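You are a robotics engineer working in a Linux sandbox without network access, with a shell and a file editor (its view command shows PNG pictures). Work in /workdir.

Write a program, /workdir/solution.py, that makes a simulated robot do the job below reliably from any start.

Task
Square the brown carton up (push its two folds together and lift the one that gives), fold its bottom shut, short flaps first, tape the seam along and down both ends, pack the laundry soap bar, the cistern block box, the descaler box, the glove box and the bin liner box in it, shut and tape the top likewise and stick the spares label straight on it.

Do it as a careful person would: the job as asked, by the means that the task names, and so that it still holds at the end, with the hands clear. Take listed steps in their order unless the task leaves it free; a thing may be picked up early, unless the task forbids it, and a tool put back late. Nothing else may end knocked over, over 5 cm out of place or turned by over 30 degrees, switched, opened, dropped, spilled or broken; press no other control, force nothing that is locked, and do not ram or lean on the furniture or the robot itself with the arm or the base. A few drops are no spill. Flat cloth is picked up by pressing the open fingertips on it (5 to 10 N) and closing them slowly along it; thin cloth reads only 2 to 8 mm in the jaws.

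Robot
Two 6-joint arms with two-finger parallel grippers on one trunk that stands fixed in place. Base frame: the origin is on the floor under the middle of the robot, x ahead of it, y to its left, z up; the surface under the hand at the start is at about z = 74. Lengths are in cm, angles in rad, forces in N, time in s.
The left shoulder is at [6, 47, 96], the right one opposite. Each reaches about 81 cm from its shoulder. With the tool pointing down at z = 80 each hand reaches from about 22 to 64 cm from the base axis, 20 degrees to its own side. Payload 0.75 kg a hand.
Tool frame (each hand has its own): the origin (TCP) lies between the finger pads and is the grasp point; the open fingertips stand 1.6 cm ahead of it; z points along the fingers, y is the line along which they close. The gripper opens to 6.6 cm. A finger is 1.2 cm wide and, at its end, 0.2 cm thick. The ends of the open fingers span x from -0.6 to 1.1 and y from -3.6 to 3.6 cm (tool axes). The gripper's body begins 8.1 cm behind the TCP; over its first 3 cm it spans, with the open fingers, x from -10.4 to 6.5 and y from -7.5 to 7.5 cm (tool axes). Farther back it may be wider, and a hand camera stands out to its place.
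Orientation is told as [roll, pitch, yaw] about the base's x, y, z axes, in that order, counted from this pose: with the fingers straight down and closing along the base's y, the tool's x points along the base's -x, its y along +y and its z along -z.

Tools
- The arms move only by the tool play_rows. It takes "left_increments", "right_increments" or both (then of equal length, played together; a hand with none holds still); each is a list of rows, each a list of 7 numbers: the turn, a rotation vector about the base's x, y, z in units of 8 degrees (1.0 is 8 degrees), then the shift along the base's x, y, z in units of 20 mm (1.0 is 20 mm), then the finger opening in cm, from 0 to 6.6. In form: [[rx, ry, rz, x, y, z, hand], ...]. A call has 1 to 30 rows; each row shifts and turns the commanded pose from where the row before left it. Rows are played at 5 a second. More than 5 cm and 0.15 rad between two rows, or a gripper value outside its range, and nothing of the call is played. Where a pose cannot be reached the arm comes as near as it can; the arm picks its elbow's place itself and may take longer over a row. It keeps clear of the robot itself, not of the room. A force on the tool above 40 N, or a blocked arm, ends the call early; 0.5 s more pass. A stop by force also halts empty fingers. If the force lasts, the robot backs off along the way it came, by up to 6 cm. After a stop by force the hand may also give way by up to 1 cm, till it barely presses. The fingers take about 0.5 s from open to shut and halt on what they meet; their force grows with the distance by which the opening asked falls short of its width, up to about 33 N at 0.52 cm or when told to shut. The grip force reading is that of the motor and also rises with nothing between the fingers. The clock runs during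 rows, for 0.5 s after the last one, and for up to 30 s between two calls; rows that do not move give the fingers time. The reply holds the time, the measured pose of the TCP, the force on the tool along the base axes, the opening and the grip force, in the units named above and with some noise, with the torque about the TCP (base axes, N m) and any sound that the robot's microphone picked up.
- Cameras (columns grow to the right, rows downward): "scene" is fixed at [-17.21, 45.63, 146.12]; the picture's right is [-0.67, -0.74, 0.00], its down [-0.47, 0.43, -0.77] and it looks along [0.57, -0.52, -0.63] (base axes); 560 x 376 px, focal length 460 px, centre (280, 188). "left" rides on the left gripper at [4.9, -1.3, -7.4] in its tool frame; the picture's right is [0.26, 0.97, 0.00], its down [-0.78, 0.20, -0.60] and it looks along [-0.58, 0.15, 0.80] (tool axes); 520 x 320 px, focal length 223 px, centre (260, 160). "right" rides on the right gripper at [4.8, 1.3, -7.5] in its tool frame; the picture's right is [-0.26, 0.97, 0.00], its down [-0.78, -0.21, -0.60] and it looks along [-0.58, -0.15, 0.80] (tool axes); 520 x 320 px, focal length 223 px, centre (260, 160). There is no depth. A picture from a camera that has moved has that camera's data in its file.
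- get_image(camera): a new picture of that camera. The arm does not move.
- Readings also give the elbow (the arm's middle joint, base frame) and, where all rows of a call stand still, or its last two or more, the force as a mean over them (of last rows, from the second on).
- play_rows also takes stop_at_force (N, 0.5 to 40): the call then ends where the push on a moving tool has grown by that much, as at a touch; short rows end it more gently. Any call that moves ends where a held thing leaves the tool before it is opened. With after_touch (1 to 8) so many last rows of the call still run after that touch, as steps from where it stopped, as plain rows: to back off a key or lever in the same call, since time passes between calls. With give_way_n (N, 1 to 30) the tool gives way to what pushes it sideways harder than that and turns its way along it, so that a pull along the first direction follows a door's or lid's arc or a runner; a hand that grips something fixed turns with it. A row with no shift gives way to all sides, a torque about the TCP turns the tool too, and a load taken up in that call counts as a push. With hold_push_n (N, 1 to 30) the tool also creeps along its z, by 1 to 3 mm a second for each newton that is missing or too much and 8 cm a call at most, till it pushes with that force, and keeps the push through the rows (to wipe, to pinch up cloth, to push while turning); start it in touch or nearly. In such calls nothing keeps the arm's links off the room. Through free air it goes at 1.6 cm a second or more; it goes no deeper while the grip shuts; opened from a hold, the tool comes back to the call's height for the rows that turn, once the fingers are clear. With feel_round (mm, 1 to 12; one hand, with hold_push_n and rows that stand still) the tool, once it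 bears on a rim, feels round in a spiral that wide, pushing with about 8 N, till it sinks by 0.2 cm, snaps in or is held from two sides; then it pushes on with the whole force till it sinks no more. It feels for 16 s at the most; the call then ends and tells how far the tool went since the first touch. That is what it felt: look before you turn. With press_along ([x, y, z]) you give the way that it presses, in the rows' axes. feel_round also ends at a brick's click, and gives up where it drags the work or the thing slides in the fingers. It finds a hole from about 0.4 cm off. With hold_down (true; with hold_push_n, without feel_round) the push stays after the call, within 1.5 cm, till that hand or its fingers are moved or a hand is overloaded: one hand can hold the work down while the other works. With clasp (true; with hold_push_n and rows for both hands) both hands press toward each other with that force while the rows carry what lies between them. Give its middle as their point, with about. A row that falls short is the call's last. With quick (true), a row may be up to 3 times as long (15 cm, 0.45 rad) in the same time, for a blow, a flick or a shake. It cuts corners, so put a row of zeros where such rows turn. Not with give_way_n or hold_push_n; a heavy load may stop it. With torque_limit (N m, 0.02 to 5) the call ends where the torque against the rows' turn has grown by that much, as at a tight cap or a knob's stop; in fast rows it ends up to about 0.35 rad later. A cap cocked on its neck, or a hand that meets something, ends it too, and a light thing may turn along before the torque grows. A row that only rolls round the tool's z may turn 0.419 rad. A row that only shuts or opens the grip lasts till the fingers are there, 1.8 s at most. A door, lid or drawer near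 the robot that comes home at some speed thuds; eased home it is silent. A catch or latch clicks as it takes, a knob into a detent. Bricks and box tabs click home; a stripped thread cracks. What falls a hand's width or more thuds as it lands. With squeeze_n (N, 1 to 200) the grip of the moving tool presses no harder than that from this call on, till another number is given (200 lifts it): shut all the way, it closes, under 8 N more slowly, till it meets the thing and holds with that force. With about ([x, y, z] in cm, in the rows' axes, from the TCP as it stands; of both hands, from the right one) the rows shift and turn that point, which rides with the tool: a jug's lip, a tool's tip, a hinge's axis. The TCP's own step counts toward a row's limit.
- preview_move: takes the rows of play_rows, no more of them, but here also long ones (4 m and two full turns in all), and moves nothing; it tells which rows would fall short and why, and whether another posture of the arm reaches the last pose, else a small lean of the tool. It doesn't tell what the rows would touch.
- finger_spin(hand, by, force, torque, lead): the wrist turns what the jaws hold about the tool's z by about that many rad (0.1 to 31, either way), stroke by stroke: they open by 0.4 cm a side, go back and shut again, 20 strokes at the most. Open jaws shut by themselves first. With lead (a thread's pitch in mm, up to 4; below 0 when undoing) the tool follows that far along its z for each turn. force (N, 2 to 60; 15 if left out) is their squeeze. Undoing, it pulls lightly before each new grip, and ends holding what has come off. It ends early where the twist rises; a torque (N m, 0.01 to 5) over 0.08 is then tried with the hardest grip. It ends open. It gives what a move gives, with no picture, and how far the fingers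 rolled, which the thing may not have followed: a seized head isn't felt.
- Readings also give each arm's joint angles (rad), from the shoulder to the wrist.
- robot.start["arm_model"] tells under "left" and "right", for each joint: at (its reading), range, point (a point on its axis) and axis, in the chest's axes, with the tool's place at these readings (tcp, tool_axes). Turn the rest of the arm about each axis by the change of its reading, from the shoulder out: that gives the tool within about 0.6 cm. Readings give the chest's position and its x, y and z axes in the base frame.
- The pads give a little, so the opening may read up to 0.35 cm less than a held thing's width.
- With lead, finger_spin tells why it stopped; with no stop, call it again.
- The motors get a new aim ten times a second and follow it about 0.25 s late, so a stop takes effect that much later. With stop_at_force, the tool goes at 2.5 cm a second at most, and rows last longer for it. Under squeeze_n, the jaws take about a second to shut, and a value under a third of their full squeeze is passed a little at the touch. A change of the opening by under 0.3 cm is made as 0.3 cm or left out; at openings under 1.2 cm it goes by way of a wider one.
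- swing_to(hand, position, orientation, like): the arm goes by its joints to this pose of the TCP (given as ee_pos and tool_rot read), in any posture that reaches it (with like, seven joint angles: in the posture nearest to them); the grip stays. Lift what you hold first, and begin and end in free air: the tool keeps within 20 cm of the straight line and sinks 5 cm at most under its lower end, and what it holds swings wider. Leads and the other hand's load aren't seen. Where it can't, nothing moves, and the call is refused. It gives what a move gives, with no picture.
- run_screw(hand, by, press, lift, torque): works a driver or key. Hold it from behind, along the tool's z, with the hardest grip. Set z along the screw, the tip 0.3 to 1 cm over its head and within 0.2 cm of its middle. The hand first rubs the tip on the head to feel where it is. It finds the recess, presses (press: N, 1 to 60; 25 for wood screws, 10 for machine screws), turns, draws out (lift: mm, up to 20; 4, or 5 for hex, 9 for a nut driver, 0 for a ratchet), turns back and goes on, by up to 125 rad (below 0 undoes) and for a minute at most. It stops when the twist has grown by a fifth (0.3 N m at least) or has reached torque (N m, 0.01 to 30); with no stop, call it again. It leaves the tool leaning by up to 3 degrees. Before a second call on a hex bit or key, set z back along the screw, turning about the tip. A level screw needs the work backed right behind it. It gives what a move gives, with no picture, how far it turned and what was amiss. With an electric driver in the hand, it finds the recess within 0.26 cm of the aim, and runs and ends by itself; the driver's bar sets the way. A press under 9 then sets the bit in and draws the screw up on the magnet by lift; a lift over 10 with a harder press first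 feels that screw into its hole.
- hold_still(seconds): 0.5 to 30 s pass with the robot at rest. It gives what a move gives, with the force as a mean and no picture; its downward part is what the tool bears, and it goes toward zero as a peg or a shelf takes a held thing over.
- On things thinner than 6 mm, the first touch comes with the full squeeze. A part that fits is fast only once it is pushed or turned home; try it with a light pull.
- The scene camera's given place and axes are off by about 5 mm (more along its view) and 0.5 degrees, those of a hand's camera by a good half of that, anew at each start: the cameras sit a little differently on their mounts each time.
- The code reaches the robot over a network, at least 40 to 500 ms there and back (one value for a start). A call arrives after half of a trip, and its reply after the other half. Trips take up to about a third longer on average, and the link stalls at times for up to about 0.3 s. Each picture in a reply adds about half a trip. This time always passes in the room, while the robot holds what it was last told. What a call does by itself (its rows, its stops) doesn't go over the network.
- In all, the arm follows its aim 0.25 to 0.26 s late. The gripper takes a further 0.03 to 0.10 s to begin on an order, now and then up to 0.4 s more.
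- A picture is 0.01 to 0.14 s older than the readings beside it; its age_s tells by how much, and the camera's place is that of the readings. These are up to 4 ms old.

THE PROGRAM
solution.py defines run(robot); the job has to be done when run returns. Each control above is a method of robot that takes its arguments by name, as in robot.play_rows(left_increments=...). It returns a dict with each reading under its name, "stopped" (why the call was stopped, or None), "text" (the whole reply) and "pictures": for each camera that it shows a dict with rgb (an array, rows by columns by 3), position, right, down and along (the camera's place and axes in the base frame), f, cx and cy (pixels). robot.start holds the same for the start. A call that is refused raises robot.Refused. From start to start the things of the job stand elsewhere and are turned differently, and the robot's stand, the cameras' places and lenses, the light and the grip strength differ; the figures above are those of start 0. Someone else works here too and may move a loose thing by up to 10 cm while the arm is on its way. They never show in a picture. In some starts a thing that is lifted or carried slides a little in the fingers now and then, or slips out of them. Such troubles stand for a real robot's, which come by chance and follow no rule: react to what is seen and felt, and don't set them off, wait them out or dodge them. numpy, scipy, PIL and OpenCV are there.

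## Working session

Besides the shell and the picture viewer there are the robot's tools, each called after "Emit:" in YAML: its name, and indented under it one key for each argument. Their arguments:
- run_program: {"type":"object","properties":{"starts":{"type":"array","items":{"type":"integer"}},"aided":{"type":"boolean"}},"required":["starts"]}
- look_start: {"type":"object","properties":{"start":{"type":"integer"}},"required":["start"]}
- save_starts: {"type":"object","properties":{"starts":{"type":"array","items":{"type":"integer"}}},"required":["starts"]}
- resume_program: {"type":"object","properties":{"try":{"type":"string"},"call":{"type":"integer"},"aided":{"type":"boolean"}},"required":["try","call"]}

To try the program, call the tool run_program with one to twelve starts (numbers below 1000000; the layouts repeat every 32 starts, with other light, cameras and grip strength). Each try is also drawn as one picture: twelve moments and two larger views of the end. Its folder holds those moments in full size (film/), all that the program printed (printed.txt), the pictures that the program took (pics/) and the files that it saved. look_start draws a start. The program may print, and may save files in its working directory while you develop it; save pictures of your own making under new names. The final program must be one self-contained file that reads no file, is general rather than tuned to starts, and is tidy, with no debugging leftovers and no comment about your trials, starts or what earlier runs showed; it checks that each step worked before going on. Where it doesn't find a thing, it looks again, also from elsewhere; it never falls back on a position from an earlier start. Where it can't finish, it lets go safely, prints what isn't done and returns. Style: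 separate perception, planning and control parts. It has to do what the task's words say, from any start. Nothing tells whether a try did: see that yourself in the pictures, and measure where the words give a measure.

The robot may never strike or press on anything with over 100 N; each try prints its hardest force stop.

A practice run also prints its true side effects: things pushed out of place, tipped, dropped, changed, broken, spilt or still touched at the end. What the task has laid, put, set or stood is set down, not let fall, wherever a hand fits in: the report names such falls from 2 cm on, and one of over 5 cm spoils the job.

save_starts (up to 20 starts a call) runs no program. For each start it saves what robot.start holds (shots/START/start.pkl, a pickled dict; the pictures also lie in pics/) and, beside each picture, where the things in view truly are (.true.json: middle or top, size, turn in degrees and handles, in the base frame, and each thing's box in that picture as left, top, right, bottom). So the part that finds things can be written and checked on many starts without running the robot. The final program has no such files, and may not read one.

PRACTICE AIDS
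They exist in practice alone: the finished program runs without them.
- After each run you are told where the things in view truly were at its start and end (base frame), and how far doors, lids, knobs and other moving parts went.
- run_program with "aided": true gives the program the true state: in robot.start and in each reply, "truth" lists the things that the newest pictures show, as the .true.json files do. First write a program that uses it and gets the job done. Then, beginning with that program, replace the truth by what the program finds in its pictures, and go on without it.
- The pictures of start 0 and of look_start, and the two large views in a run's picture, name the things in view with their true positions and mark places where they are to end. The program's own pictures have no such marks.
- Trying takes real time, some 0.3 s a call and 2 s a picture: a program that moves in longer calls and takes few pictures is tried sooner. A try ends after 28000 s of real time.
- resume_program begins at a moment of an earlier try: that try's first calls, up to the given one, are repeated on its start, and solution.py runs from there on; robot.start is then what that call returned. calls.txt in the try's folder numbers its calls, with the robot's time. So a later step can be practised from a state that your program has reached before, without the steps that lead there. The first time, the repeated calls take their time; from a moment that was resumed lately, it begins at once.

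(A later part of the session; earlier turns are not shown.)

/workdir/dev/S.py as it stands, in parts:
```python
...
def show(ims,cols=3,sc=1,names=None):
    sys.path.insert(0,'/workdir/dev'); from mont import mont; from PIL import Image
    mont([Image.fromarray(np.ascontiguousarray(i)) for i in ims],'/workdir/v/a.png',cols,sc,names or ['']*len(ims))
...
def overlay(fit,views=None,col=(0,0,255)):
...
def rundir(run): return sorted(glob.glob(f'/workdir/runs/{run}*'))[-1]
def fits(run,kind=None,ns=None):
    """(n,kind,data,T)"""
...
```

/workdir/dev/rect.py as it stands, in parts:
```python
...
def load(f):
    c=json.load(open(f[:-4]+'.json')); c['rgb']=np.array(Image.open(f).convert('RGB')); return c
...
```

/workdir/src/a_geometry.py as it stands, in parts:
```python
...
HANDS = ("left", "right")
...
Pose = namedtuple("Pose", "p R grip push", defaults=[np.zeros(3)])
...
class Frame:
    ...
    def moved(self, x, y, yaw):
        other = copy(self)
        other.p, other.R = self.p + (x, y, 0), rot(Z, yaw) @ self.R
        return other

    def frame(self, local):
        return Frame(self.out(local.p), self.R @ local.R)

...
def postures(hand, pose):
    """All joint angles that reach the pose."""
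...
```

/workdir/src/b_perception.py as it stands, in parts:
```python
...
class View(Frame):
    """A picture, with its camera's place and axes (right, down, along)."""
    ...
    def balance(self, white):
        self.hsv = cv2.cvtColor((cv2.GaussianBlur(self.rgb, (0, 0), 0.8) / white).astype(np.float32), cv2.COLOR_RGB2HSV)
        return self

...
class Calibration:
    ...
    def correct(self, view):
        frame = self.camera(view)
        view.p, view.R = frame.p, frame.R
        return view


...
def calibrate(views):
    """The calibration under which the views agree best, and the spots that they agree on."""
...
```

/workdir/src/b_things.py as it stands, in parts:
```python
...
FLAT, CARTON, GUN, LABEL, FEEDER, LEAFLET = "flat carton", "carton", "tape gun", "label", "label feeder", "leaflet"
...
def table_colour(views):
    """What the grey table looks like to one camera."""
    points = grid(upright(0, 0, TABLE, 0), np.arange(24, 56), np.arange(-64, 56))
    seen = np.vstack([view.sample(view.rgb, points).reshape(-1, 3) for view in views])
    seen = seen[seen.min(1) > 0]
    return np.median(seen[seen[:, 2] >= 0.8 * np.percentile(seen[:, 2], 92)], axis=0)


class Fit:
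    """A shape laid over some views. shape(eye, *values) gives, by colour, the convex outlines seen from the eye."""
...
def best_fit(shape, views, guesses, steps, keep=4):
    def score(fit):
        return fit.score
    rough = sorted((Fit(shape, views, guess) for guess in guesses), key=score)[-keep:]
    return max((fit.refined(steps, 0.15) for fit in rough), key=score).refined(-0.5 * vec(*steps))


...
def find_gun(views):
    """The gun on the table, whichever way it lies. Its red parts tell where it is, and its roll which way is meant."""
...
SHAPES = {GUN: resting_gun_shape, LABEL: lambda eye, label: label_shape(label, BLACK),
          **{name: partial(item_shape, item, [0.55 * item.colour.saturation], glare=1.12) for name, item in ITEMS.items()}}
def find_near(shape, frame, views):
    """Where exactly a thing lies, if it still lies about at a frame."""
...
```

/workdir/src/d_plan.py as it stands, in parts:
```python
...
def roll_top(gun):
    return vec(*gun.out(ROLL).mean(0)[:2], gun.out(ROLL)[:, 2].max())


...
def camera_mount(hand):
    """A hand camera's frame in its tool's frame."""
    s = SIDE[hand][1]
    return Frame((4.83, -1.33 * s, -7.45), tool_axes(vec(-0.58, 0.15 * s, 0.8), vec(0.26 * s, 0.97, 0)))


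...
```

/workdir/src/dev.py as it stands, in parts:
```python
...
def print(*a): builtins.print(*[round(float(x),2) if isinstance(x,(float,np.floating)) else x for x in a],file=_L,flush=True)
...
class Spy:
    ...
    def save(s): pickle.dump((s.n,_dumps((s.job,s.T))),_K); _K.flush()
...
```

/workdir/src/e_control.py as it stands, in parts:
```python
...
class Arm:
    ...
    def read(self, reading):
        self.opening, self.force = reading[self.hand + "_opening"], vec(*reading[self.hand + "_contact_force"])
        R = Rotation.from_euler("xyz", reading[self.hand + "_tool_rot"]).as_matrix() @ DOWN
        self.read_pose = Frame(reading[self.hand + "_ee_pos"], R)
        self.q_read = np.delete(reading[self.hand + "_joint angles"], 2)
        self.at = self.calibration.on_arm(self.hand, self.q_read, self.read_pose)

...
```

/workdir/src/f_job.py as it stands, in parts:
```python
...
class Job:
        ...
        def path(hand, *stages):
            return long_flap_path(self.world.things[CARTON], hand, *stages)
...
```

```bash
cd /workdir; ls runs/176_start178/pics/*.png | xargs -n1 basename | sed 's/.png//' | head -50 | tr '\n' ' '; echo; ls runs/176_start176/pics/*.png | xargs -n1 basename | sed 's/.png//' | tail -110 | tr '\n' ' '; echo; sed -n 140,213p src/b_things.py; grep -n "SHAPES" -A3 src/b_things.py; sed -n 250,266p src/e_control.py; sed -n 318,335p src/e_control.py; grep -n "def plan_grip" -A50 src/d_site.py; grep -n "def roll_top" -A8 src/*.py; grep -n "def fetching_paths" -B14 -A16 src/d_*.py; grep -n "def plan_fetching" -B24 -A14 src/d_site.py; cat dev/S.py
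```

```text
000_left 000_right 000_scene 004_left 007_left 010_left 014_left 016_left 019_left 021_left 025_left 028_left 031_left 035_left 040_right 043_right 046_right 050_right 054_right 056_right 059_right 061_right 065_right 069_scene 073_right 075_right 076_scene 082_left 085_left 096_left 100_right 103_right 111_right 114_right 118_right 135_right 137_right 138_scene 141_right 143_right 146_right 147_scene 149_right 154_right 156_right 157_scene 159_right 161_right 163_right 167_right 
484_scene 487_left 489_left 490_scene 493_left 496_left 507_right 510_right 513_right 515_right 517_left 519_left 520_scene 523_left 525_left 526_scene 529_left 532_left 539_left 541_left 544_left 557_right 560_right 562_right 564_right 566_left 568_left 569_scene 572_right 574_right 575_scene 577_right 580_right 590_right 593_right 595_right 597_right 599_left 601_left 602_scene 606_right 608_right 609_scene 612_right 615_right 627_right 635_right 637_right 640_left 642_left 643_scene 652_right 654_right 656_left 658_left 659_scene 668_right 670_right 672_left 674_left 675_scene 690_right 692_right 693_scene 706_right 708_right 709_scene 711_right 713_right 714_scene 716_right 718_right 720_right 723_right 725_right 727_right 729_right 732_right 733_scene 736_right 738_right 739_scene 741_right 743_right 744_scene 746_right 749_right 753_right 755_right 756_scene 758_right 761_right 765_right 767_right 768_scene 770_right 773_right 777_right 779_right 780_scene 782_right 785_right 789_right 791_right 792_scene 794_right 797_right 800_right 802_right 803_scene 

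# The gun's frame: origin where the handle begins, x toward the roller, y toward the roll, z up as it lies.
GUN_HEIGHT, HUB, ROLLER = 2.9, vec(5.7, 2.7, 2.5), vec(16.2, -3.3, 0)
CIRCLE = np.array([(cosd(a), sind(a), 0) for a in range(0, 360, 20)])
HANDLE = corners((-13.1, -1.05, -1.2), (-0.1, 1.05, 1.2))
ROLL, TAPE_END = (np.vstack([(*middle[:2], z) + radius * CIRCLE for z in (2.5, -2.5)]) for middle, radius in ((HUB, 5.3), (ROLLER, 1.2)))
# Roll, pitch and the height of the roll's middle: the right side up, upside down, and on edge with the handle down or propped up.
GUN_LIES = [(0, 0, GUN_HEIGHT), (180, -4, 3.1), (-90, -21, 5.4), (-90, 0, 5.4)]


def on_edge(gun):
    return abs(gun.R[2, 2]) < 0.5


def gun_shape(eye, gun):
    """The red handle and hub. From below, a grey plate hides all but the end of the one and the edge of the other."""
    handle, hub = HANDLE, HUB + 3.6 * CIRCLE
    if gun.into(eye)[2] < 0:
        handle, hub = np.minimum(handle, (-5, 9, 9)), hub[hub[:, 1] > 3.5] * (1, 1, -1)
    return {RED: [gun.out(handle), gun.out(hub)]}


def roll_shape(eye, gun):
    parts = [ROLL[ROLL[:, 1] > 3.5]] if gun.into(eye)[2] < -8 else [ROLL, TAPE_END]
    return {RED_OR_BROWN: [gun.out(part) for part in parts]}


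def resting_gun_shape(eye, gun):
    return gun_shape(eye, gun) | (roll_shape(eye, gun) if on_edge(gun) else {})


def find_gun(views):
    """The gun on the table, whichever way it lies. Its red parts tell where it is, and its roll which way is meant."""
    def fitted(roll, pitch, height):
        def lying(x, y, yaw):
            R = rot(Z, yaw) @ rot(Y, pitch) @ rot(X, roll)
            return Frame((x, y, TABLE + height - R[2, :2] @ HUB[:2]), R)
        guesses = [(*lying(*place[:2], yaw).out(-part)[:2], yaw) for yaw in range(0, 360, 8) for part in (HUB, -5 * X, -9 * X)]
        fit = best_fit(lambda eye, *values: gun_shape(eye, lying(*values)), from_above(views, place), guesses, (0.8, 0.8, 4))
        gun = lying(*fit.values)
        return fit.score + Fit(lambda eye: roll_shape(eye, gun), fit.views, ()).score, fit.support > (0.55 if roll else 0.75), gun
    place = patch(views, RED, GUN_HEIGHT + HUB[2], 7)
    _, seen, gun = max((fitted(*lie) for lie in GUN_LIES), key=lambda found: found[0])
    return gun if seen else None


def label_shape(label, ground):
    """The teal band at the end of the label to which its x points, and a margin of what the label lies on."""
    end, side = LABEL_LENGTH / 2, LABEL_WIDTH / 2
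    parts = {TEAL: [((end - 2.3, -side, 0), (end, side, 0))],
             ground: [((-2, way * side, 0), (end, way * (side + 1.6), 0)) for way in (1, -1)]
             + [((end, -side, 0), (end + 2, side, 0))]}
    return {colour: [label.out(corners(*ends)) for ends in outlines] for colour, outlines in parts.items()}


def band_shape(eye, label):
    """The two ends of the teal band, between which it bears white lettering."""
    end, side = LABEL_LENGTH / 2, LABEL_WIDTH / 2
    return {TEAL: [label.out(corners((end - 2.3, way * (side - 2.2), 0), (end, way * side, 0))) for way in (1, -1)]}


def find_label(views, height=FEEDER_HEIGHT, ground=BLACK):
    def lying(x, y, yaw):
        return upright(*vec(x, y, TABLE + height) - rot(Z, yaw) @ X * (LABEL_LENGTH / 2 - 1.15), yaw)
    place = patch(views, TEAL, height, 3)
    views, guesses = from_above(views, place), [(*place[:2], yaw) for yaw in range(-72, 73, 12)]
    label = lying(*best_fit(lambda eye, *values: label_shape(lying(*values), ground), views, guesses, (0.8, 0.8, 4)).values)
    return label if Fit(lambda eye: band_shape(eye, label), views, ()).support > 0.3 else None


SHAPES = {GUN: resting_gun_shape, LABEL: lambda eye, label: label_shape(label, BLACK),
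          **{name: partial(item_shape, item, [0.55 * item.colour.saturation], glare=1.12) for name, item in ITEMS.items()}}


210:SHAPES = {GUN: resting_gun_shape, LABEL: lambda eye, label: label_shape(label, BLACK),
211-          **{name: partial(item_shape, item, [0.55 * item.colour.saturation], glare=1.12) for name, item in ITEMS.items()}}
212-
213-

    def rest(self, hand):
        self.travel(hand, [Pose(vec(30, 0, 104) + 46 * SIDE[hand], DOWN, OPEN)])

    def can_reach(self, hand, pose):
        return any(self.room(hand, pose.grip, ()).clearance(q) > 2 for q in postures(hand, pose))


class Eyes:
    """Takes the cameras to where they see a thing, and keeps the world up to date."""

    FINDERS = {FLAT: find_flat, GUN: find_gun, LABEL: find_label, **{name: partial(find_item, name) for name in ITEMS}}
    SHIFTS = (0 * X, 4 * X + 2 * Z, 5 * Z - 3 * X)

    def __init__(self, body, world):
        self.body, self.world, self.white = body, world, {}

    def find(self, name, hand):
        """Look down on a thing. If it is not where it was, search the hand's half of the table first."""
        for shift in self.SHIFTS + self.SHIFTS[:2]:
            place = self.world.things[name].p
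            if not self.look_for(name, hand, overhead_poses(hand, place + shift), 2):
                self.look_for(name, hand, [shifted(pose, shift) for pose in survey_poses(hand)])
            elif np.linalg.norm(self.world.things[name].p - place) < 11:
                return self.world.things[name]
        raise Failure(f"the {name} is not to be seen")

    def find_flat(self):
        """Which way round the flat carton lies is hard to tell from a few views, so it is taken to be as before."""
        before = self.world.things[FLAT]
        self.body.rest("left")
        found = self.find(FLAT, "right")
        self.world.things[FLAT] = upright(*found.p, before.yaw + wrap(found.yaw - before.yaw, 180))
        return self.world.things[FLAT]

105:def plan_grip(world, name, item, grips):
106-    return easiest(world, grips, lambda grip: Way([(ITEMS[name].hand, item_reach(item, *grip))], ignore=[name, FLAT]))
107-
108-
109-def packing_grips(name):
110-    return [(SLOTS[name].ahead, SLOTS[name].tilt, turn) for turn in (0, 180)]
111-
112-
113-ANY_GRIP = [(ahead, tilt, turn, lean) for lean, tilt, ahead, turn in product((0, 18, -18), (0, 15, -15, 30), (0, 2, -2), (0, 180))]
114-
115-
116-def plan_parking(world, name, grip, reserved):
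117-    """The nearest free spot where a small box is off the reserved ways and can be gripped for packing."""
118-    item, hand = world.things[name], ITEMS[name].hand
119-    taken = np.vstack([way.points for way in reserved] + [block.surface(1) for block in world.obstacles([name])])
120-    taken = KDTree(taken[taken[:, 2] < TABLE + 6, :2])
121-    places = grid(upright(0, 0, item.p[2], 0), np.arange(24, 62, 2), np.arange(4, 82, 2) * SIDE[hand][1]).reshape(-1, 3)
122-    places = places[np.argsort(np.linalg.norm(places - item.p, axis=1))]
123-    for room in (3.5, 1.5):
124-        for place, turn in product(places[taken.query(places[:, :2])[0] > room + 2], (0, 30, -30, 60, -60, 90)):
125-            spot = Block(place, rot(Z, heading(place - shoulder(hand)) + turn - grip[2]), item.size)
126-            if (taken.query(spot.surface()[:, :2])[0].min() > room and world.on_table(spot.surface(20), 0.5)
127-                    and plan_grip(world, name, spot, [grip])[2] < 0.05
128-                    and plan_grip(world, name, spot, packing_grips(name))[2] < 0.05):
129-                return spot
130-    raise Failure(f"there is no room for the {name}")
src/d_plan.py:331:def roll_top(gun):
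src/d_plan.py-332-    return vec(*gun.out(ROLL).mean(0)[:2], gun.out(ROLL)[:, 2].max())
src/d_plan.py-333-
src/d_plan.py-334-
src/d_plan.py-335-def toppled(gun, angle):
src/d_plan.py-336-    """The gun that stands on edge, tipped toward its top by an angle."""
src/d_plan.py-337-    edge, R = vec(*gun.out(HUB * (1, 1, np.sign(angle)))[:2], TABLE), rot(np.cross(Z, gun.R[:, 2]), angle)
src/d_plan.py-338-    return Frame(edge + R @ (gun.p - edge), R @ gun.R)
src/d_plan.py-339-
src/d_site.py-70-def work_way(*places):
src/d_site.py-71-    """The room that the carton takes at its places, and the hands when they tip it over."""
src/d_site.py-72-    first = places[0]
src/d_site.py-73-    keys = sum(tipping_keys(upturned(first).rim, upright(41, first.p[1], TABLE, first.yaw)).values(), [])
src/d_site.py-74-    return Way([(hand, sweep(partial(clasp_pose, hand), keys, 2, 0.15)) for hand in HANDS],
src/d_site.py-75-               [place.block(span((-14.5, -11, 0), (14.5, 11, 2))).surface(2) for place in places])
src/d_site.py-76-
src/d_site.py-77-
src/d_site.py-78-def gun_way(gun):
src/d_site.py-79-    turned = gun_turned(gun, gun_turn(gun))
src/d_site.py-80-    up = gun_raising(turned, GUN_IN_TOOL)[::3]
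src/d_site.py-81-    return Way([("right", up)], [turned.out(GUN_BODY)] + [Frame(*pose[:2]).out(GUN_IN_TOOL.out(GUN_BODY)) for pose in up], [GUN])
src/d_site.py-82-
src/d_site.py-83-
src/d_site.py:84:def fetching_paths(gun, home, along, turn, back):
src/d_site.py-85-    """Paths that hoist the gun from wherever it lies, and that lay it at its home the right side up."""
src/d_site.py-86-    return gun_hoisting(gun, along, turn, back), gun_hoisting(home, along, turn + 180 * (gun.R[2, 2] < 0), 4)[::-1]
src/d_site.py-87-
src/d_site.py-88-
src/d_site.py-89-def rescue_way(up, down, passed=()):
src/d_site.py-90-    return Way([("right", path[::2]) for path in (advance(up[0]._replace(grip=OPEN)) + up, down)], passed, [GUN])
src/d_site.py-91-
src/d_site.py-92-
src/d_site.py-93-def plan_fetching(world, home, gun):
src/d_site.py-94-    def way(option):
src/d_site.py-95-        passed = [tipped(gun, pitch, option[2] * pitch / 88).out(GUN_BODY) for pitch in (40, 65, 88)]
src/d_site.py-96-        return rescue_way(*fetching_paths(gun, home, *option), passed)
src/d_site.py-97-    return easiest(world, product((-10, -7), (0, 180), (12, 24, 0)), way)
src/d_site.py-98-
src/d_site.py-99-
src/d_site.py-100-def plan_toppling(world, home, gun):
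69-
70-def work_way(*places):
71-    """The room that the carton takes at its places, and the hands when they tip it over."""
72-    first = places[0]
73-    keys = sum(tipping_keys(upturned(first).rim, upright(41, first.p[1], TABLE, first.yaw)).values(), [])
74-    return Way([(hand, sweep(partial(clasp_pose, hand), keys, 2, 0.15)) for hand in HANDS],
75-               [place.block(span((-14.5, -11, 0), (14.5, 11, 2))).surface(2) for place in places])
76-
77-
78-def gun_way(gun):
79-    turned = gun_turned(gun, gun_turn(gun))
80-    up = gun_raising(turned, GUN_IN_TOOL)[::3]
81-    return Way([("right", up)], [turned.out(GUN_BODY)] + [Frame(*pose[:2]).out(GUN_IN_TOOL.out(GUN_BODY)) for pose in up], [GUN])
82-
83-
84-def fetching_paths(gun, home, along, turn, back):
85-    """Paths that hoist the gun from wherever it lies, and that lay it at its home the right side up."""
86-    return gun_hoisting(gun, along, turn, back), gun_hoisting(home, along, turn + 180 * (gun.R[2, 2] < 0), 4)[::-1]
87-
88-
89-def rescue_way(up, down, passed=()):
90-    return Way([("right", path[::2]) for path in (advance(up[0]._replace(grip=OPEN)) + up, down)], passed, [GUN])
91-
92-
93:def plan_fetching(world, home, gun):
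94-    def way(option):
95-        passed = [tipped(gun, pitch, option[2] * pitch / 88).out(GUN_BODY) for pitch in (40, 65, 88)]
96-        return rescue_way(*fetching_paths(gun, home, *option), passed)
97-    return easiest(world, product((-10, -7), (0, 180), (12, 24, 0)), way)
98-
99-
100-def plan_toppling(world, home, gun):
101-    options = product((0, 180), (-1, 1), (0, 20, -20, 40, -40), (0, 180))
102-    return easiest(world, options, lambda option: rescue_way(*toppling_paths(gun, home, *option)[:2]))
103-
104-
105-def plan_grip(world, name, item, grips):
106-    return easiest(world, grips, lambda grip: Way([(ITEMS[name].hand, item_reach(item, *grip))], ignore=[name, FLAT]))
107-
import glob,pickle,time,sys,json,os
exec(''.join(open(f).read() for f in sorted(glob.glob('/workdir/src/[a-f]*_*.py'))))
np.set_printoptions(precision=2,suppress=True,linewidth=200)
def things(n):
    T={}
    for c in ('left','right','scene'): T.update({t['name']:t for t in json.load(open(f'/workdir/shots/{n}/pics/000_{c}.true.json'))['things']})
    return T
def flat_of(n):
    t=things(n)['brown carton inside']; R=rot(Z,t['yaw']); return Frame(vec(*t['top'][:2],74)+R@vec(8.5,4.8,0),R)
def replies(run):
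    f=open(sorted(glob.glob(f'/workdir/runs/{run}*'))[-1]+'/replies.pkl','rb'); Rs=[]
    try:
        while 1: Rs.append({**(Rs[-1] if Rs else {}),**pickle.load(f)})
    except EOFError: return Rs
def cal10():
    C=Calibration(); C.offset={'right':np.radians([-.99,-.12,.15,3.49,-.5,-.76]),'left':np.radians([-1.54,-.11,-.39,4.38,2.31,-3.63])}; C.foot={'right':vec(-.09,-.36,.03),'left':vec(.37,.17,-.05)}; return C
def run_view(run,name,C=None):
    from PIL import Image
    f=sorted(glob.glob(f'/workdir/runs/{run}*'))[-1]+'/pics/'+name; j=json.load(open(f+'.json')); j['rgb']=np.array(Image.open(f+'.png').convert('RGB')); cam=name.split('_')[1]; q=None
    if cam!='scene':
        def d(r):
            R=Rotation.from_euler('xyz',r[cam+'_tool_rot']).as_matrix()@DOWN; return np.linalg.norm(R@camera_mount(cam).p+r[cam+'_ee_pos']-j['position'])
        q=np.delete(min(replies(run),key=d)[cam+'_joint angles'],2)
    v=View(cam,j,q); return C.correct(v) if C else v
def rectify(v,o,u,w,nu,nw,s=20):
    g=np.mgrid[0:nw*s,0:nu*s]/s; P=o+g[1][...,None]*u+g[0][...,None]*w; m=v.project(P).astype(np.float32); return cv2.remap(v.rgb,m[...,0],m[...,1],cv2.INTER_LINEAR)
def show(ims,cols=3,sc=1,names=None):
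    sys.path.insert(0,'/workdir/dev'); from mont import mont; from PIL import Image
    mont([Image.fromarray(np.ascontiguousarray(i)) for i in ims],'/workdir/v/a.png',cols,sc,names or ['']*len(ims))
COL={'laundry soap bar':(230,200,0),'cistern block box':(0,80,220),'descaler box':(0,160,60),'glove box':(240,100,160),'bin liner box':(130,60,190),'label feeder':(60,60,60),'spares label':(170,170,170),'red tape gun':(220,0,0)}
def blocks_of(n):
    T=things(n); B={k:Block(t['centre'],rot(Z,t['yaw']),t['size']) for k,t in T.items() if 'tilt' in t and 'brown carton' not in k}
    if 'label feeder' not in B and 'spares label' in B: l=B['spares label']; B['label feeder']=Block(l.out((0,2.5,-3.75)),l.R,(12,11.8,7.5))
    return B
def top_map(B,s=3):
    im=np.full((70*s,130*s,3),255,np.uint8); px=lambda P:np.round(np.c_[(55-P[:,1])*s,(85-P[:,0])*s]).astype(np.int32)
    for x in range(20,85,10): cv2.line(im,(0,(85-x)*s),(130*s,(85-x)*s),(225,225,225) if x!=40 else (190,190,190))
    for y in range(-70,55,10): cv2.line(im,((55-y)*s,0),((55-y)*s,70*s),(225,225,225) if y else (190,190,190))
    for k,b in B.items():
        P=px(b.out(np.array([(1,1,0),(1,-1,0),(-1,-1,0),(-1,1,0)])*b.size/2))
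        cv2.fillPoly(im,[P],COL[k]) if k in COL else cv2.polylines(im,[P],True,(150,90,30) if 'flat' in k else (0,0,0))
    return im,px
class W0:
    table=74
    def __init__(s,n): s.things=blocks_of(n)
def start_views(n):
    s=pickle.load(open(f'/workdir/shots/{n}/start.pkl','rb'))
    return {c:View(c,p,None if c=='scene' else np.delete(s[c+'_joint angles'],2)) for c,p in s['pictures'].items()}
def survey(s):
    """calibrated survey views, truth, calibration, track points"""
    f=sorted(glob.glob(f'/workdir/runs/*_start{s}/views.pkl'))[-1]; D,T=pickle.load(open(f,'rb')); V=[View(n,p,q) for n,q,p in D]
    hid={h:finger_mask([v for v in V if v.name==h]) for h in HANDS}
    if not os.path.exists(f+'.cal'):
        t=time.time(); C,n,tr,miss=calibrate(V,hid); print(s,n,'t',round(time.time()-t,1),'median miss',np.median(miss).round(2),np.bincount(tr.owner[miss<1]))
        for h in HANDS: print('  ',h,np.degrees(C.offset[h]),C.foot[h],C.mount[h].p)
        pickle.dump(({k:(m.p,m.R) for k,m in C.mount.items()},C.foot,C.offset,tr.points[np.unique(tr.track[miss<1])]),open(f+'.cal','wb'))
    m,foot,off,pts=pickle.load(open(f+'.cal','rb')); C=Calibration(); C.mount={k:Frame(*a) for k,a in m.items()}; C.foot,C.offset=foot,off
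    for v in V: v.hidden=hid.get(v.name)
    return [C.correct(v) for v in V],T,C,pts
SURV=sorted({int(f.split('start')[1].split('/')[0]) for f in glob.glob('/workdir/runs/*/views.pkl')})
def balanced(V):
    W={c:table_colour([v for v in V if v.name==c]) for c in {v.name for v in V}}
    return [v.balance(W[v.name]) for v in V]
def true_frames(T):
    F={n:Block(T[n]['centre'],rot(Z,T[n]['yaw']),T[n]['size']) for n in ITEMS}
    t=T['brown carton inside']; R=rot(Z,t['yaw']); F['flat']=Frame(vec(*t['top'][:2],74)+R@vec(8.5,4.8,0),R)
    t=T['red tape gun']; R=rot(Z,t['yaw']); F['gun']=Frame(t['handles'][0]+R@vec(7.25,0,0),R)
    t=T['spares label']; F['label']=upright(*t['centre'],t['yaw']+90); return F
def overlay(fit,views=None,col=(0,0,255)):
    ims=[]
    for v in views or fit.views:
        im=v.rgb.copy()
        for c,O in fit.shape(v.p,*fit.values).items():
            for o in O:
                if v.into(o)[:,2].min()>1: cv2.polylines(im,[cv2.convexHull(np.int32(16*v.project(o)))],True,col,1,cv2.LINE_AA,4)
        ims.append(im if v.name=='scene' else im[::-1,::-1])
    return ims
def world_of(n):
    d=pickle.load(open('/workdir/dev/lay.pkl','rb'))[n]; w=World(); g=list(d['gun']); g[3]=g[3] if abs(g[3])<25 else 8
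    L=upright(*d['leaf'][:2],74,d['leaf'][2]).frame(Frame((-10,0,0),rot(Y,30))).block(span((0,-23,-1),(10,23,31)))
    w.things={FLAT:upright(*d['flat']),GUN:upright(*g),LEAFLET:L,FEEDER:upright(*d['label']),LABEL:upright(*d['label']),**{k:Block(c,rot(Z,y),ITEMS[k].size) for k,(c,y) in d['items'].items()}}
    ys=[f.p[1] for f in w.things.values()]; w.table=span((29.5 if n in (13,14,16,18) else 24.8 if n in (0,2,3,5,6,15,19,22,23,29) else 20,min(ys)-22,0),(100,max(max(ys)+6,48),148)); return w
def world_map(w,extra=(),s=3):
    im=np.full((75*s,135*s,3),255,np.uint8); px=lambda P:np.round(np.c_[(58-P[:,1])*s,(85-P[:,0])*s]).astype(np.int32)
    for P,c in extra:
        for p in px(P[P[:,2]<78.5]): cv2.circle(im,p.tolist(),0,c)
    for k in w.things:
        for b in w.bulk(k):
            H=cv2.convexHull(px(b.surface(50))); cv2.fillPoly(im,[H],COL[k]) if k in COL else cv2.polylines(im,[H],True,(150,90,30) if k==FLAT else (200,0,0) if k==GUN else (0,0,0))
    return im
def why(w,x): return f'[f{x.freedom:.2f} h{x.headroom:.1f} '+' '.join(f'{k[:7]}{x.gap(B):.1f}' for k,B in [('plat',[PLATFORM])]+[(k,w.bulk(k)) for k in w.things if k not in x.ignore] if x.gap(B)<1.3)+']'
def hh(hand,path,other,opose):
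    """least gap between two arms"""
    qo=max(postures(other,opose),key=lambda q:q[4]); c,r=body_balls(other,qo,opose.grip); g=[]
    for q0 in entries(hand,path):
        g.append(round(min((cdist(a,c)-r-b[:,None]).min() for a,b in (body_balls(hand,q,p.grip) for q,p in zip(track(hand,path,q0),path))),1))
    return g
import io,zlib
class _U(pickle.Unpickler):
    def persistent_load(s,n): return globals().get(n)
def rundir(run): return sorted(glob.glob(f'/workdir/runs/{run}*'))[-1]
def fits(run,kind=None,ns=None):
    """(n,kind,data,T)"""
    from PIL import Image
    d=rundir(run); P=sorted([x for x in glob.glob(d+'/pics/*.png') if '/000_' not in x],key=lambda x:int(os.path.basename(x).split('_')[0])); f=open(d+'/fits.pkl','rb'); g=[l for l in open(d+'/calls.txt')][-(len(replies(run))-1):]; P=P[-sum('get_image' in l for l in g):]
    try:
        while 1:
            n,k,b=pickle.load(f)
            if (kind and not (k in kind if not isinstance(kind,str) else k.startswith(kind))) or (ns and n not in ns): continue
            data,T,W=_U(io.BytesIO(zlib.decompress(b))).load()
            for v in data[0]:
                assert v.name in P[v.k-1],(v.name,P[v.k-1]); v.rgb=np.array(Image.open(P[v.k-1]).convert('RGB')); v.balance(W[v.name])
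            yield n,k,data,T
    except EOFError: pass
def state(run,k):
    f=open(rundir(run)+'/states.pkl','rb')
    while 1:
        n,s=pickle.load(f)
        if n==k: return _U(io.BytesIO(zlib.decompress(s))).load()
def ev(v,c):
    e=np.dstack([np.uint8(127+127*v.evidence(c))]*3); return e if v.name=='scene' else e[::-1,::-1]
def tape_map(V,T,s=8):
    """unrolled strip: near wall | top | far wall, from the best view of each"""
    f,b=T['brown carton'],T['brown carton back wall']; rim=upright(*(vec(*f['centre'])+b['centre'])/2+5.5*Z,wrap(f['yaw'],180)); ims=[]
    for o,u,n,L in (((-12.35,6,-10),Z,-X,10),((-12.5,6,0),X,Z,25),((12.35,6,0),-Z,X,10)):
        c=rim.out(vec(*o)+u*L/2-6*Y); v=max(V,key=lambda v:unit(v.p-c)@(rim.R@n)); ims+=[rectify(v,rim.out(o),rim.R@u,-rim.R[:,1],L,12,s),np.zeros((12*s,2,3),np.uint8)]
    return np.hstack(ims)
```

```bash
cd /workdir; grep -n "^class Fit" -A75 src/b_perception.py; sed -n 1,80p src/b_things.py; sed -n '/def attempt/,$p' src/f_job.py
```

```text
# ======================================================================
# Perception: things, found by laying their coloured shapes over the pictures
# ======================================================================

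TABLE = 74.0
PLATFORM_TOP = 83
PLATFORM = span((-30, -65, 76.8), (17.7, 65, PLATFORM_TOP))
CARD, RED, TEAL = Colour(34, 11, 0.2), Colour(2, 12, 0.25), Colour(190, 14, 0.09)
RED_OR_BROWN, COLOURED, BLACK = Colour(18, 28, 0.2), Colour(0, 180, 0.13), Colour(0, -1, 0)
PALE = 0.08

Item = namedtuple("Item", "size hand colour")
ITEMS = {"laundry soap bar": Item((9.5, 5.2, 3.4), "left", Colour(54, 11, 0.33)),
         "cistern block box": Item((9.8, 5.0, 3.0), "left", Colour(220, 16, 0.22)),
         "descaler box": Item((8.2, 4.4, 3.6), "left", Colour(145, 25, 0.17)),
         "glove box": Item((10.5, 5.0, 3.8), "right", Colour(332, 18, 0.15)),
         "bin liner box": Item((11.0, 4.4, 4.0), "right", Colour(268, 22, 0.15))}
FLAT, CARTON, GUN, LABEL, FEEDER, LEAFLET = "flat carton", "carton", "tape gun", "label", "label feeder", "leaflet"
HALF_LENGTH, HALF_WIDTH, WALL, FLAP = 12.2, 8.7, 10.6, 8.3
UPRIGHT = 15
FLAT_SIZE = vec(40.7, 27.7, 1.0)
LABEL_LENGTH, LABEL_WIDTH, FEEDER_HEIGHT = 11.4, 7.6, 7.5


def corners(low, high):
    return np.array(list(product(*zip(low, high))), float)


def grid(frame, xs, ys):
    return frame.out(np.stack(np.meshgrid(xs, ys, [0.0], indexing="ij"), -1)[:, :, 0])


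def table_colour(views):
    """What the grey table looks like to one camera."""
    points = grid(upright(0, 0, TABLE, 0), np.arange(24, 56), np.arange(-64, 56))
    seen = np.vstack([view.sample(view.rgb, points).reshape(-1, 3) for view in views])
    seen = seen[seen.min(1) > 0]
    return np.median(seen[seen[:, 2] >= 0.8 * np.percentile(seen[:, 2], 92)], axis=0)


class Fit:
    """A shape laid over some views. shape(eye, *values) gives, by colour, the convex outlines seen from the eye."""

    def __init__(self, shape, views, values):
        self.shape, self.views, self.values = shape, views, vec(*values)
        self.pixels = np.concatenate([view.covered(*part) for view in views for part in shape(view.p, *values).items()])
        self.score = self.pixels.sum()

    @property
    def support(self):
        """The share of the shape's visible pixels that have its colour; low if hardly any are visible."""
        return np.count_nonzero(self.pixels > 0.2) / (np.count_nonzero(np.abs(self.pixels) > 0.2) + 60)

    def refined(self, steps, fineness=0.05):
        steps = vec(*steps)
        found = optimize.minimize(lambda u: -Fit(self.shape, self.views, self.values + u * steps).score, 0 * steps,
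                                  method="Nelder-Mead", options={"initial_simplex": np.eye(len(steps) + 1, len(steps)),
                                                                 "xatol": fineness, "fatol": np.inf})
        return Fit(self.shape, self.views, self.values + found.x * steps)


def best_fit(shape, views, guesses, steps, keep=4):
    def score(fit):
        return fit.score
    rough = sorted((Fit(shape, views, guess) for guess in guesses), key=score)[-keep:]
    return max((fit.refined(steps, 0.15) for fit in rough), key=score).refined(-0.5 * vec(*steps))


def steepness(view, points):
    return (view.p - points)[..., 2] / np.linalg.norm(view.p - points, axis=-1)


def survey_map(views, colour, height):
    """A grid at some height over the table, and each view's vote for a colour at its points."""
    points = grid(upright(0, 0, TABLE + height, 0), np.arange(12, 84, 0.5), np.arange(-84, 72, 0.5))
    return points, np.array([view.sample(view.evidence(colour), points) * steepness(view, points) ** 3 for view in views])


    def attempt(self, step, hands=HANDS):
        for _ in range(3):
            try:
                return step()
            except Setback as setback:
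                print(f"Trying again: {setback}.")
                self.let_go(hands)
                if CARTON in self.world.things:
                    self.eyes.watch(hands=hands)
        step()

    def let_go(self, hands=HANDS):
        """Put down what the hands hold and take them clear."""
        for hand in hands:
            arm = self.arm[hand]
            if hand in self.put_back and self.body.grip(hand, 0) > 1:
                self.put_back[hand]()
            self.release(hand, arm.grip if arm.push.any() else min(OPEN, arm.opening + 2))
            self.body.nudge(hand, Z - 6 * arm.want.R[:, 2])
            self.body.nudge(hand, 3 * Z)
        for hand in hands:
            self.body.rest(hand)


def run(robot):
    job = Job(robot)
    steps = job.steps()
    try:
        while steps:
            job.attempt(steps[0][1])
            steps.pop(0)
    except (Failure, robot.Refused) as failure:
        print(f"Given up: {failure}. Not done: {'; '.join(name for name, _ in steps)}.")
        with suppress(Failure, robot.Refused):
            job.let_go()
    else:
        print("The carton is packed, taped and labelled.")
```

```bash
cd /workdir; export OMP_NUM_THREADS=1; cat > dev/off.py <<'E'
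exec(open('/workdir/dev/S.py').read())
from PIL import Image
ref=[(v.name,v.given.p,v.q) for v in next(fits('172_start148',FLAT))[2][0]]
def loader(run):
    d=rundir(run)
    def V(n):
        f=f'{d}/pics/{n}'; j=json.load(open(f+'.json')); j['rgb']=np.array(Image.open(f+'.png').convert('RGB')); cam=n.split('_')[1]; v=View(cam,j,None)
        if cam!='scene':
            t=v.given.frame(camera_mount(cam).inverse); Q=postures(cam,Pose(t.p,t.R,0)); r=min([r for r in ref if r[0]==cam],key=lambda r:np.linalg.norm(r[1]-v.p))
            v.q=min(Q,key=lambda q:np.abs(q-r[2]).sum()) if Q else r[2]
        return v
    names=sorted([os.path.basename(f)[:-4] for f in glob.glob(d+'/pics/*.png') if '/000_' not in f],key=lambda s:int(s.split('_')[0]))
    n=next(i for i,s in enumerate(names) if 'scene' in s)+1
    views=[V(s) for s in names[:n]]; c=f'/tmp/cal_{run}.pkl'
    if not os.path.exists(c): pickle.dump(calibrate(views),open(c,'wb'))
    C,spots=pickle.load(open(c,'rb')); views=[C.correct(v) for v in views]
    W={c:table_colour([v for v in views if v.name==c]) for c in (*HANDS,'scene')}; views=[v.balance(W[v.name]) for v in views]
    by={int(s.split('_')[0]):s for s in names}
    return (lambda k:C.correct(V(by[k])).balance(W[by[k].split('_')[1]])),views,by,spots
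E
cat > /tmp/a.py <<'E'
exec(open('/workdir/dev/off.py').read())
L,S,by,_=loader('176_start176'); ims=[]
print('home',find_gun(S).p)
for f,a,b in (((741,743,744),746,749),((753,755,756),758,761),((789,791,792),794,797)):
    g=find_gun([L(k) for k in f]); print(g.p,g.yaw,g.R[2])
    for k in (a,b):
        v=L(k); sh=SHAPES[GUN]; fit=best_fit(lambda eye,*x:sh(eye,g.moved(*x)),[v],[(0,0,0)],(.8,.8,4)); u=Fit(fit.shape,[v],(0,0,0))
        print(k,fit.values,round(fit.support,2),round(fit.score),round(u.support,2),round(u.score)); ims+=overlay(u); g=find_near(sh,g,[v]) or g
show(ims,3)
E
cat > /tmp/b.py <<'E'
exec(open('/workdir/dev/off.py').read())
L,S,by,_=loader('176_start178'); g=find_gun(S); print(g.p,g.yaw,roll_top(g))
W=Image.new('RGB',(520*3,320*2))
for i,k in enumerate((100,103,111,114,118,135)): W.paste(Image.fromarray(L(k).rgb),(520*(i%3),320*(i//3)))
W.save('v/b.png')
E
nproc; time (python3 /tmp/a.py & python3 /tmp/b.py; wait); sed -n 1,68p src/d_site.py; sed -n 100,250p src/e_control.py; grep -n "def bulk" -A26 src/*.py | cut -d- -f3-
```

```text
1
home [ 53.   -63.22  76.9 ]
[ 44.64 -78.84  76.7 ] 129.15270672979221 [ 0.07  0.   -1.  ]
746 [-0.5  -0.04  0.48] 0.95 3573 0.92 3072
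749 [-0.49 -2.08  6.34] 0.76 2221 0.69 1938
[ 44.25 -78.9   76.7 ] 127.71161467565308 [ 0.07  0.   -1.  ]
758 [ 0.36 -0.71  1.06] 0.97 3279 0.85 2922
761 [-0.74  2.14 -2.07] 0.99 18577 0.99 14414
[ 43.82 -77.91  76.7 ] 126.53038167368578 [ 0.07  0.   -1.  ]
794 [ 0.58 -1.15  1.51] 0.96 2910 0.79 2428
797 [-1.01  2.31 -2.36] 0.98 19458 0.98 14143
[ 46.52 -49.17  76.9 ] 0.9079201866961492 [ 52.17 -46.38  79.4 ]


# ======================================================================
# Planning: what goes where on the table
# ======================================================================

EASY, FEASIBLE = 0.4, 3.0


def prints(world, name, start, goal):
    """The points that a thing passes as it slides from one place to another."""
    ends = [(*start.p, start.yaw), (*goal.p, start.yaw + wrap(goal.yaw - start.yaw))]
    return [block.surface() for key in np.linspace(*ends, 12) for block in world.bulk(name, upright(*key))]


def standing_way(bed, goal):
    return max((standing_up(bed, goal, lean) for lean in (0, 15, 30)), key=lambda path: min(0.3, ease("right", path[::3])))


def squaring_room(flat, bed, skew, goal):
    """The hands' paths from the flat carton to the one that stands at the goal, and the points that it passes."""
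    keys, up = sum(squaring_keys(flat, bed, skew).values(), []), standing_way(bed, goal)[::2]
    points = np.vstack([tube_points(*key) for key in keys if not key.gap])
    return ([(hand, sweep(partial(fold_pose, hand), keys, 2, 0.15)) for hand in HANDS] + [("right", up)],
            [points[points[:, 2] > TABLE + 2.5]] + carried(lying_tube(bed).bulk, up))


def squaring_options(flat):
    """Where the opened carton may be laid to be stood up from there, and how the left hand may be skewed to open it."""
    return [(upright(x, flat.p[1] + aside, TABLE, yaw), skew)
            for yaw, aside, x, skew in product((-90, -80), (-2, -5, 1), (38, 41, 35), (0, 12, -12))]


def plan_squaring(world, goal):
    flat = world.things[FLAT]
    return easiest(world, squaring_options(flat), lambda option: Way(*squaring_room(flat, *option, goal), [FLAT]))


def plan_sliding(world, goal):
    """A place near the flat carton where it can be opened as it is turned, or else where it can be turned square."""
    flat = world.things[FLAT]

    def shifting(place):
        paths, load = squaring_room(place, *squaring_options(place)[0], goal)
        return Way(paths, load + prints(world, FLAT, flat, place), [FLAT])

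    def turning(place):
        unturned = Frame(place.p, flat.R)
        return Way(sliding_paths(unturned, place).items(),
                   prints(world, FLAT, flat, unturned) + prints(world, FLAT, unturned, place), [FLAT])
    spots = sorted(product(max(35, world.near_edge + 10) + vec(0, 2, 4, 6), range(-22, -3, 2), [TABLE]),
                   key=lambda spot: np.linalg.norm(spot - flat.p))
    plan = easiest(world, [Frame(spot, flat.R) for spot in spots], shifting)
    return plan if plan[2] < FEASIBLE - 1 else easiest(world, [upright(*spot, -90) for spot in spots], turning)


def carton_places(world):
    """Where the carton is worked on: in the reach of both hands and to the right of the label feeder.

    Where it would overhang the table, it stands farther out and nearer to the arm that has to stretch most.
    """
    feeder = np.vstack([block.surface() for name in (FEEDER, LABEL) for block in world.bulk(name)])
    out = np.clip((world.near_edge - 25) / 4.5, 0, 1)
    wanted = {"bottom": vec(35, -6.5, 1) + out * vec(3.5, -3, -3), "packing": vec(33.3, -6.5, -3) + out * vec(3.2, 2, 0),
              "top": vec(39.8, -6.5, -3) + out * vec(0.7, -1.5, 0)}
    return {name: upright(x, (feeder[feeder[:, 0] < x + 14, 1] - 11.5).min(initial=y), TABLE, yaw)
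            for name, (x, y, yaw) in wanted.items()}

        return self.calibration.correct(View(camera, picture, self.arm[camera].q_read if camera in HANDS else None))

    def take(self, reply):
        self.reply = reply
        self.heard += str(reply.get("heard") or "")
        for arm in self.arm.values():
            arm.read(reply)

    def play(self, runs, free=False, **options):
        """Play runs of (joint angles, grip) by hand; True if all of it was played."""
        length = max(len(run) for run in runs.values())
        calls = int(np.ceil(length / 30))
        for part in np.array_split(np.arange(length), calls):
            rows = {hand + "_increments": [self.arm[hand].row_to(*run[min(k, len(run) - 1)]) for k in part]
                    for hand, run in runs.items()}
            self.take(self.robot.play_rows(**rows, **options))
            if self.reply["stopped"] or "out of reach" in self.reply["text"]:
                for hand in HANDS if self.reply["stopped"] else runs:
                    self.arm[hand].restart()
                return False
        for hand in runs:
            if free:
                self.arm[hand].learn_offset()
            elif "hold_push_n" in options:
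                self.arm[hand].restart()
        return True

    def follow(self, paths, **options):
        """Follow a path of poses with each named hand, at the same time."""
        runs, lead_in = {}, {hand: line(self.arm[hand].want, path[0]) for hand, path in paths.items()}
        longest = max(map(len, lead_in.values()))
        for hand, path in paths.items():
            path = lead_in[hand] + lead_in[hand][-1:] * (longest - len(lead_in[hand])) + path[1:]
            joints = track(hand, path, self.arm[hand].q)
            if joints is None:
                raise Setback(f"the {hand} arm cannot follow its path")
            runs[hand] = [(q, pose.grip, pose.push) for q, pose in zip(joints, path)]
        played = self.play(runs, **options)
        if not played and "stop_at_force" not in options:
            raise Setback(f"a move ended early ({self.reply['stopped'] or 'out of reach'})")
        return played

    def persevere(self, paths, **options):
        """Follow paths, and go on once more from where a passing jolt has stopped the hands."""
        try:
            self.follow(paths, **options)
        except Setback:
            if max(np.linalg.norm(self.arm[hand].force) for hand in paths) > 15:
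                raise
            done = sum(cdist([pose.p for pose in path], [self.arm[hand].at.p]) for hand, path in paths.items()).argmin()
            self.follow({hand: path[done:] for hand, path in paths.items()}, **options)

    def probe(self, hand, path):
        """Follow a path unless something is in the way. The first stretch only turns the joints' friction round."""
        self.follow({hand: path[:2]})
        return self.follow({hand: path[2:]}, stop_at_force=16)

    def move(self, hand, pose, step=1.5, **options):
        return self.follow({hand: line(self.arm[hand].want, pose, step)}, **options)

    def settle(self, hand):
        """In free air, bring the tool to its wanted place."""
        arm = self.arm[hand]
        if np.linalg.norm(arm.give) > 3:
            raise Setback(f"the {hand} arm is held up on its way")
        arm.learn_offset()
        self.grip(hand, arm.grip)

    def nudge(self, hand, by):
        arm = self.arm[hand]
        path = line(arm.want, shifted(arm.want, by))
        joints = loose_track(hand, [pose.p for pose in path], arm.q)
        self.play({hand: [(q, pose.grip, pose.push) for q, pose in zip(joints, path)]})
        if self.reply["stopped"]:
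            raise Setback(f"a move ended early ({self.reply['stopped']})")

    def grip(self, hand, opening, **options):
        self.play({hand: [(self.arm[hand].q, opening, self.arm[hand].push)] * (8 if options else 3)}, **options)
        return self.arm[hand].opening

    def feel(self, hand, lowest):
        """Lower the fingertips bit by bit until they touch; gives their height."""
        arm, free = self.arm[hand], self.arm[hand].force[2]
        while arm.force[2] < free + 7 and arm.lowest_tip[2] - arm.give[2] > lowest:
            self.nudge(hand, -0.2 * Z)
        return arm.lowest_tip[2]

    def feel_table(self, hand):
        """A fingertip that rests on the table tells the arm's own height best."""
        error = TABLE - self.feel(hand, TABLE - 1.2)
        if abs(error) > 0.6:
            raise Setback(f"the {hand} hand does not feel the table")
        self.calibration.foot[hand] += error * Z
        self.arm[hand].read(self.reply)

    def wait(self, seconds):
        self.take(self.robot.hold_still(seconds=seconds))

    def room(self, hand, grip, ignore):
        other = self.arm[OTHER[hand]]
        balls = body_balls(other.hand, other.q, other.grip, other.load)
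        return Room(hand, self.world.obstacles(ignore), balls, grip, self.arm[hand].load)

    def swing(self, hand, q):
        arm = self.arm[hand]
        aim = arm.aim_for(q)
        try:
            self.take(self.robot.swing_to(hand=hand, position=aim.p.tolist(), like=np.insert(q, 2, 0).tolist(),
                                          orientation=Rotation.from_matrix(aim.R @ DOWN).as_euler("xyz").tolist()))
        except self.robot.Refused:
            return False
        if self.reply["stopped"]:
            arm.restart()
            raise Setback(f"a swing ended early ({self.reply['stopped']})")
        arm.q, arm.aim = q, aim
        return True

    def drive(self, hand, stops, grip):
        """Go through joint-space stops. Rows cannot tell how a straight wrist is to bend, so a swing takes it past."""
        run = [q for a, b in zip([self.arm[hand].q, *stops], stops) for q in joint_steps(hand, a, b)]
        while run:
            first, past = straight_stretch(run)
            if first and not self.play({hand: [(q, grip) for q in run[:first]]}):
                return False
            if first == len(run):
                break
            landed = next((k for k in range(past, len(run))[:7:2] if self.swing(hand, run[k])), None)
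            if landed is None or landed == len(run) - 1:
                return self.play({hand: [(q, grip) for q in run[landed or first:]]})
            run = run[landed:]
        return True

    def travel(self, hand, path, ignore=(), like=None):
        """Go through free air to the beginning of a path, in a posture fit for all of it and like some other."""
        arm, grip = self.arm[hand], path[0].grip
        room = self.room(hand, grip, ignore)
        for _ in range(3):
            near = arm.q if like is None else like
            goals = sorted(entries(hand, path), key=lambda q: np.abs(q - near).sum() + 3 * (q[4] * near[4] < 0))
            route = next(filter(None, (room.route(arm.q, goal) for goal in goals if room.clearance(goal) > 0)), None)
            if route is None:
                raise Failure(f"the {hand} arm finds no way to where it has to go")
            if self.drive(hand, route[1:], grip) and np.linalg.norm(arm.give) < 3:
                arm.learn_offset()
                if np.abs(arm.q_read - arm.q).max() < 0.5:
                    return
            if self.reply["stopped"]:
                break
            arm.restart()
        raise Setback(f"the {hand} arm is held up on its way")

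src/b_things.py:283:    def bulk(self):
        points = self.into(np.vstack(self.outlines()))
        return self.block(span(points.min(0), points.max(0)))


def varied(carton, x, y, yaw, shear, *long_flaps):
    """The carton moved, sheared and with its long flaps turned. Any flap that is folded in keeps it nearly square."""
    play = 3 if carton.skirt < 1 or carton.flaps[0] > UPRIGHT else 40
    flaps = (*carton.flaps[:2], *np.minimum(long_flaps or carton.flaps[2:], 90))
    return Carton(carton.p + (x, y, 0), rot(Z, yaw) @ carton.R, carton.skirt, flaps, np.clip(shear, -play, play))


def floor_ignored(view, near_edge):
    """The wooden floor, which shows before the table's near edge, looks like card."""
    pixels = np.dstack(np.indices(view.rgb.shape[:2])[::-1])
    past_edge = view.rays(pixels) @ np.cross(vec(near_edge + 1, 0, TABLE) - view.p, Y) > 0
    other = copy(view)
    other.known = {CARD: np.minimum(view.evidence(CARD), past_edge)}
    return other


def find_carton(guesses, views):
    """The carton, standing on the same side as the one of some guesses that fits best."""
    def rough(guess):
        places = [(x, y, 0, guess.shear) for x, y in product((-8, 0, 8), repeat=2)]
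        return best_fit(lambda eye, *values: {CARD: varied(guess, *values).outlines()}, views, places, (2, 2, 5, 5), 2)
    fit, guess = max(((rough(guess), guess) for guess in guesses), key=lambda pair: pair[0].score)

src/b_things.py:327:    def bulk(self, name, frame=None):
        frame = frame or self.things[name]
        if name in self.BULK:
            return [frame.block(part) for part in self.BULK[name]]
        return [frame.bulk if name == CARTON else frame]

    def obstacles(self, ignore=()):
        return [PLATFORM] + [block for name in self.things if name not in ignore for block in self.bulk(name)]

    def on_table(self, points, margin):
        return self.table.distance(points).max() < -margin

    @property
    def near_edge(self):
        return self.table.p[0] - self.table.size[0] / 2
real	0m24.843s
user	0m35.857s
sys	0m3.329s
```

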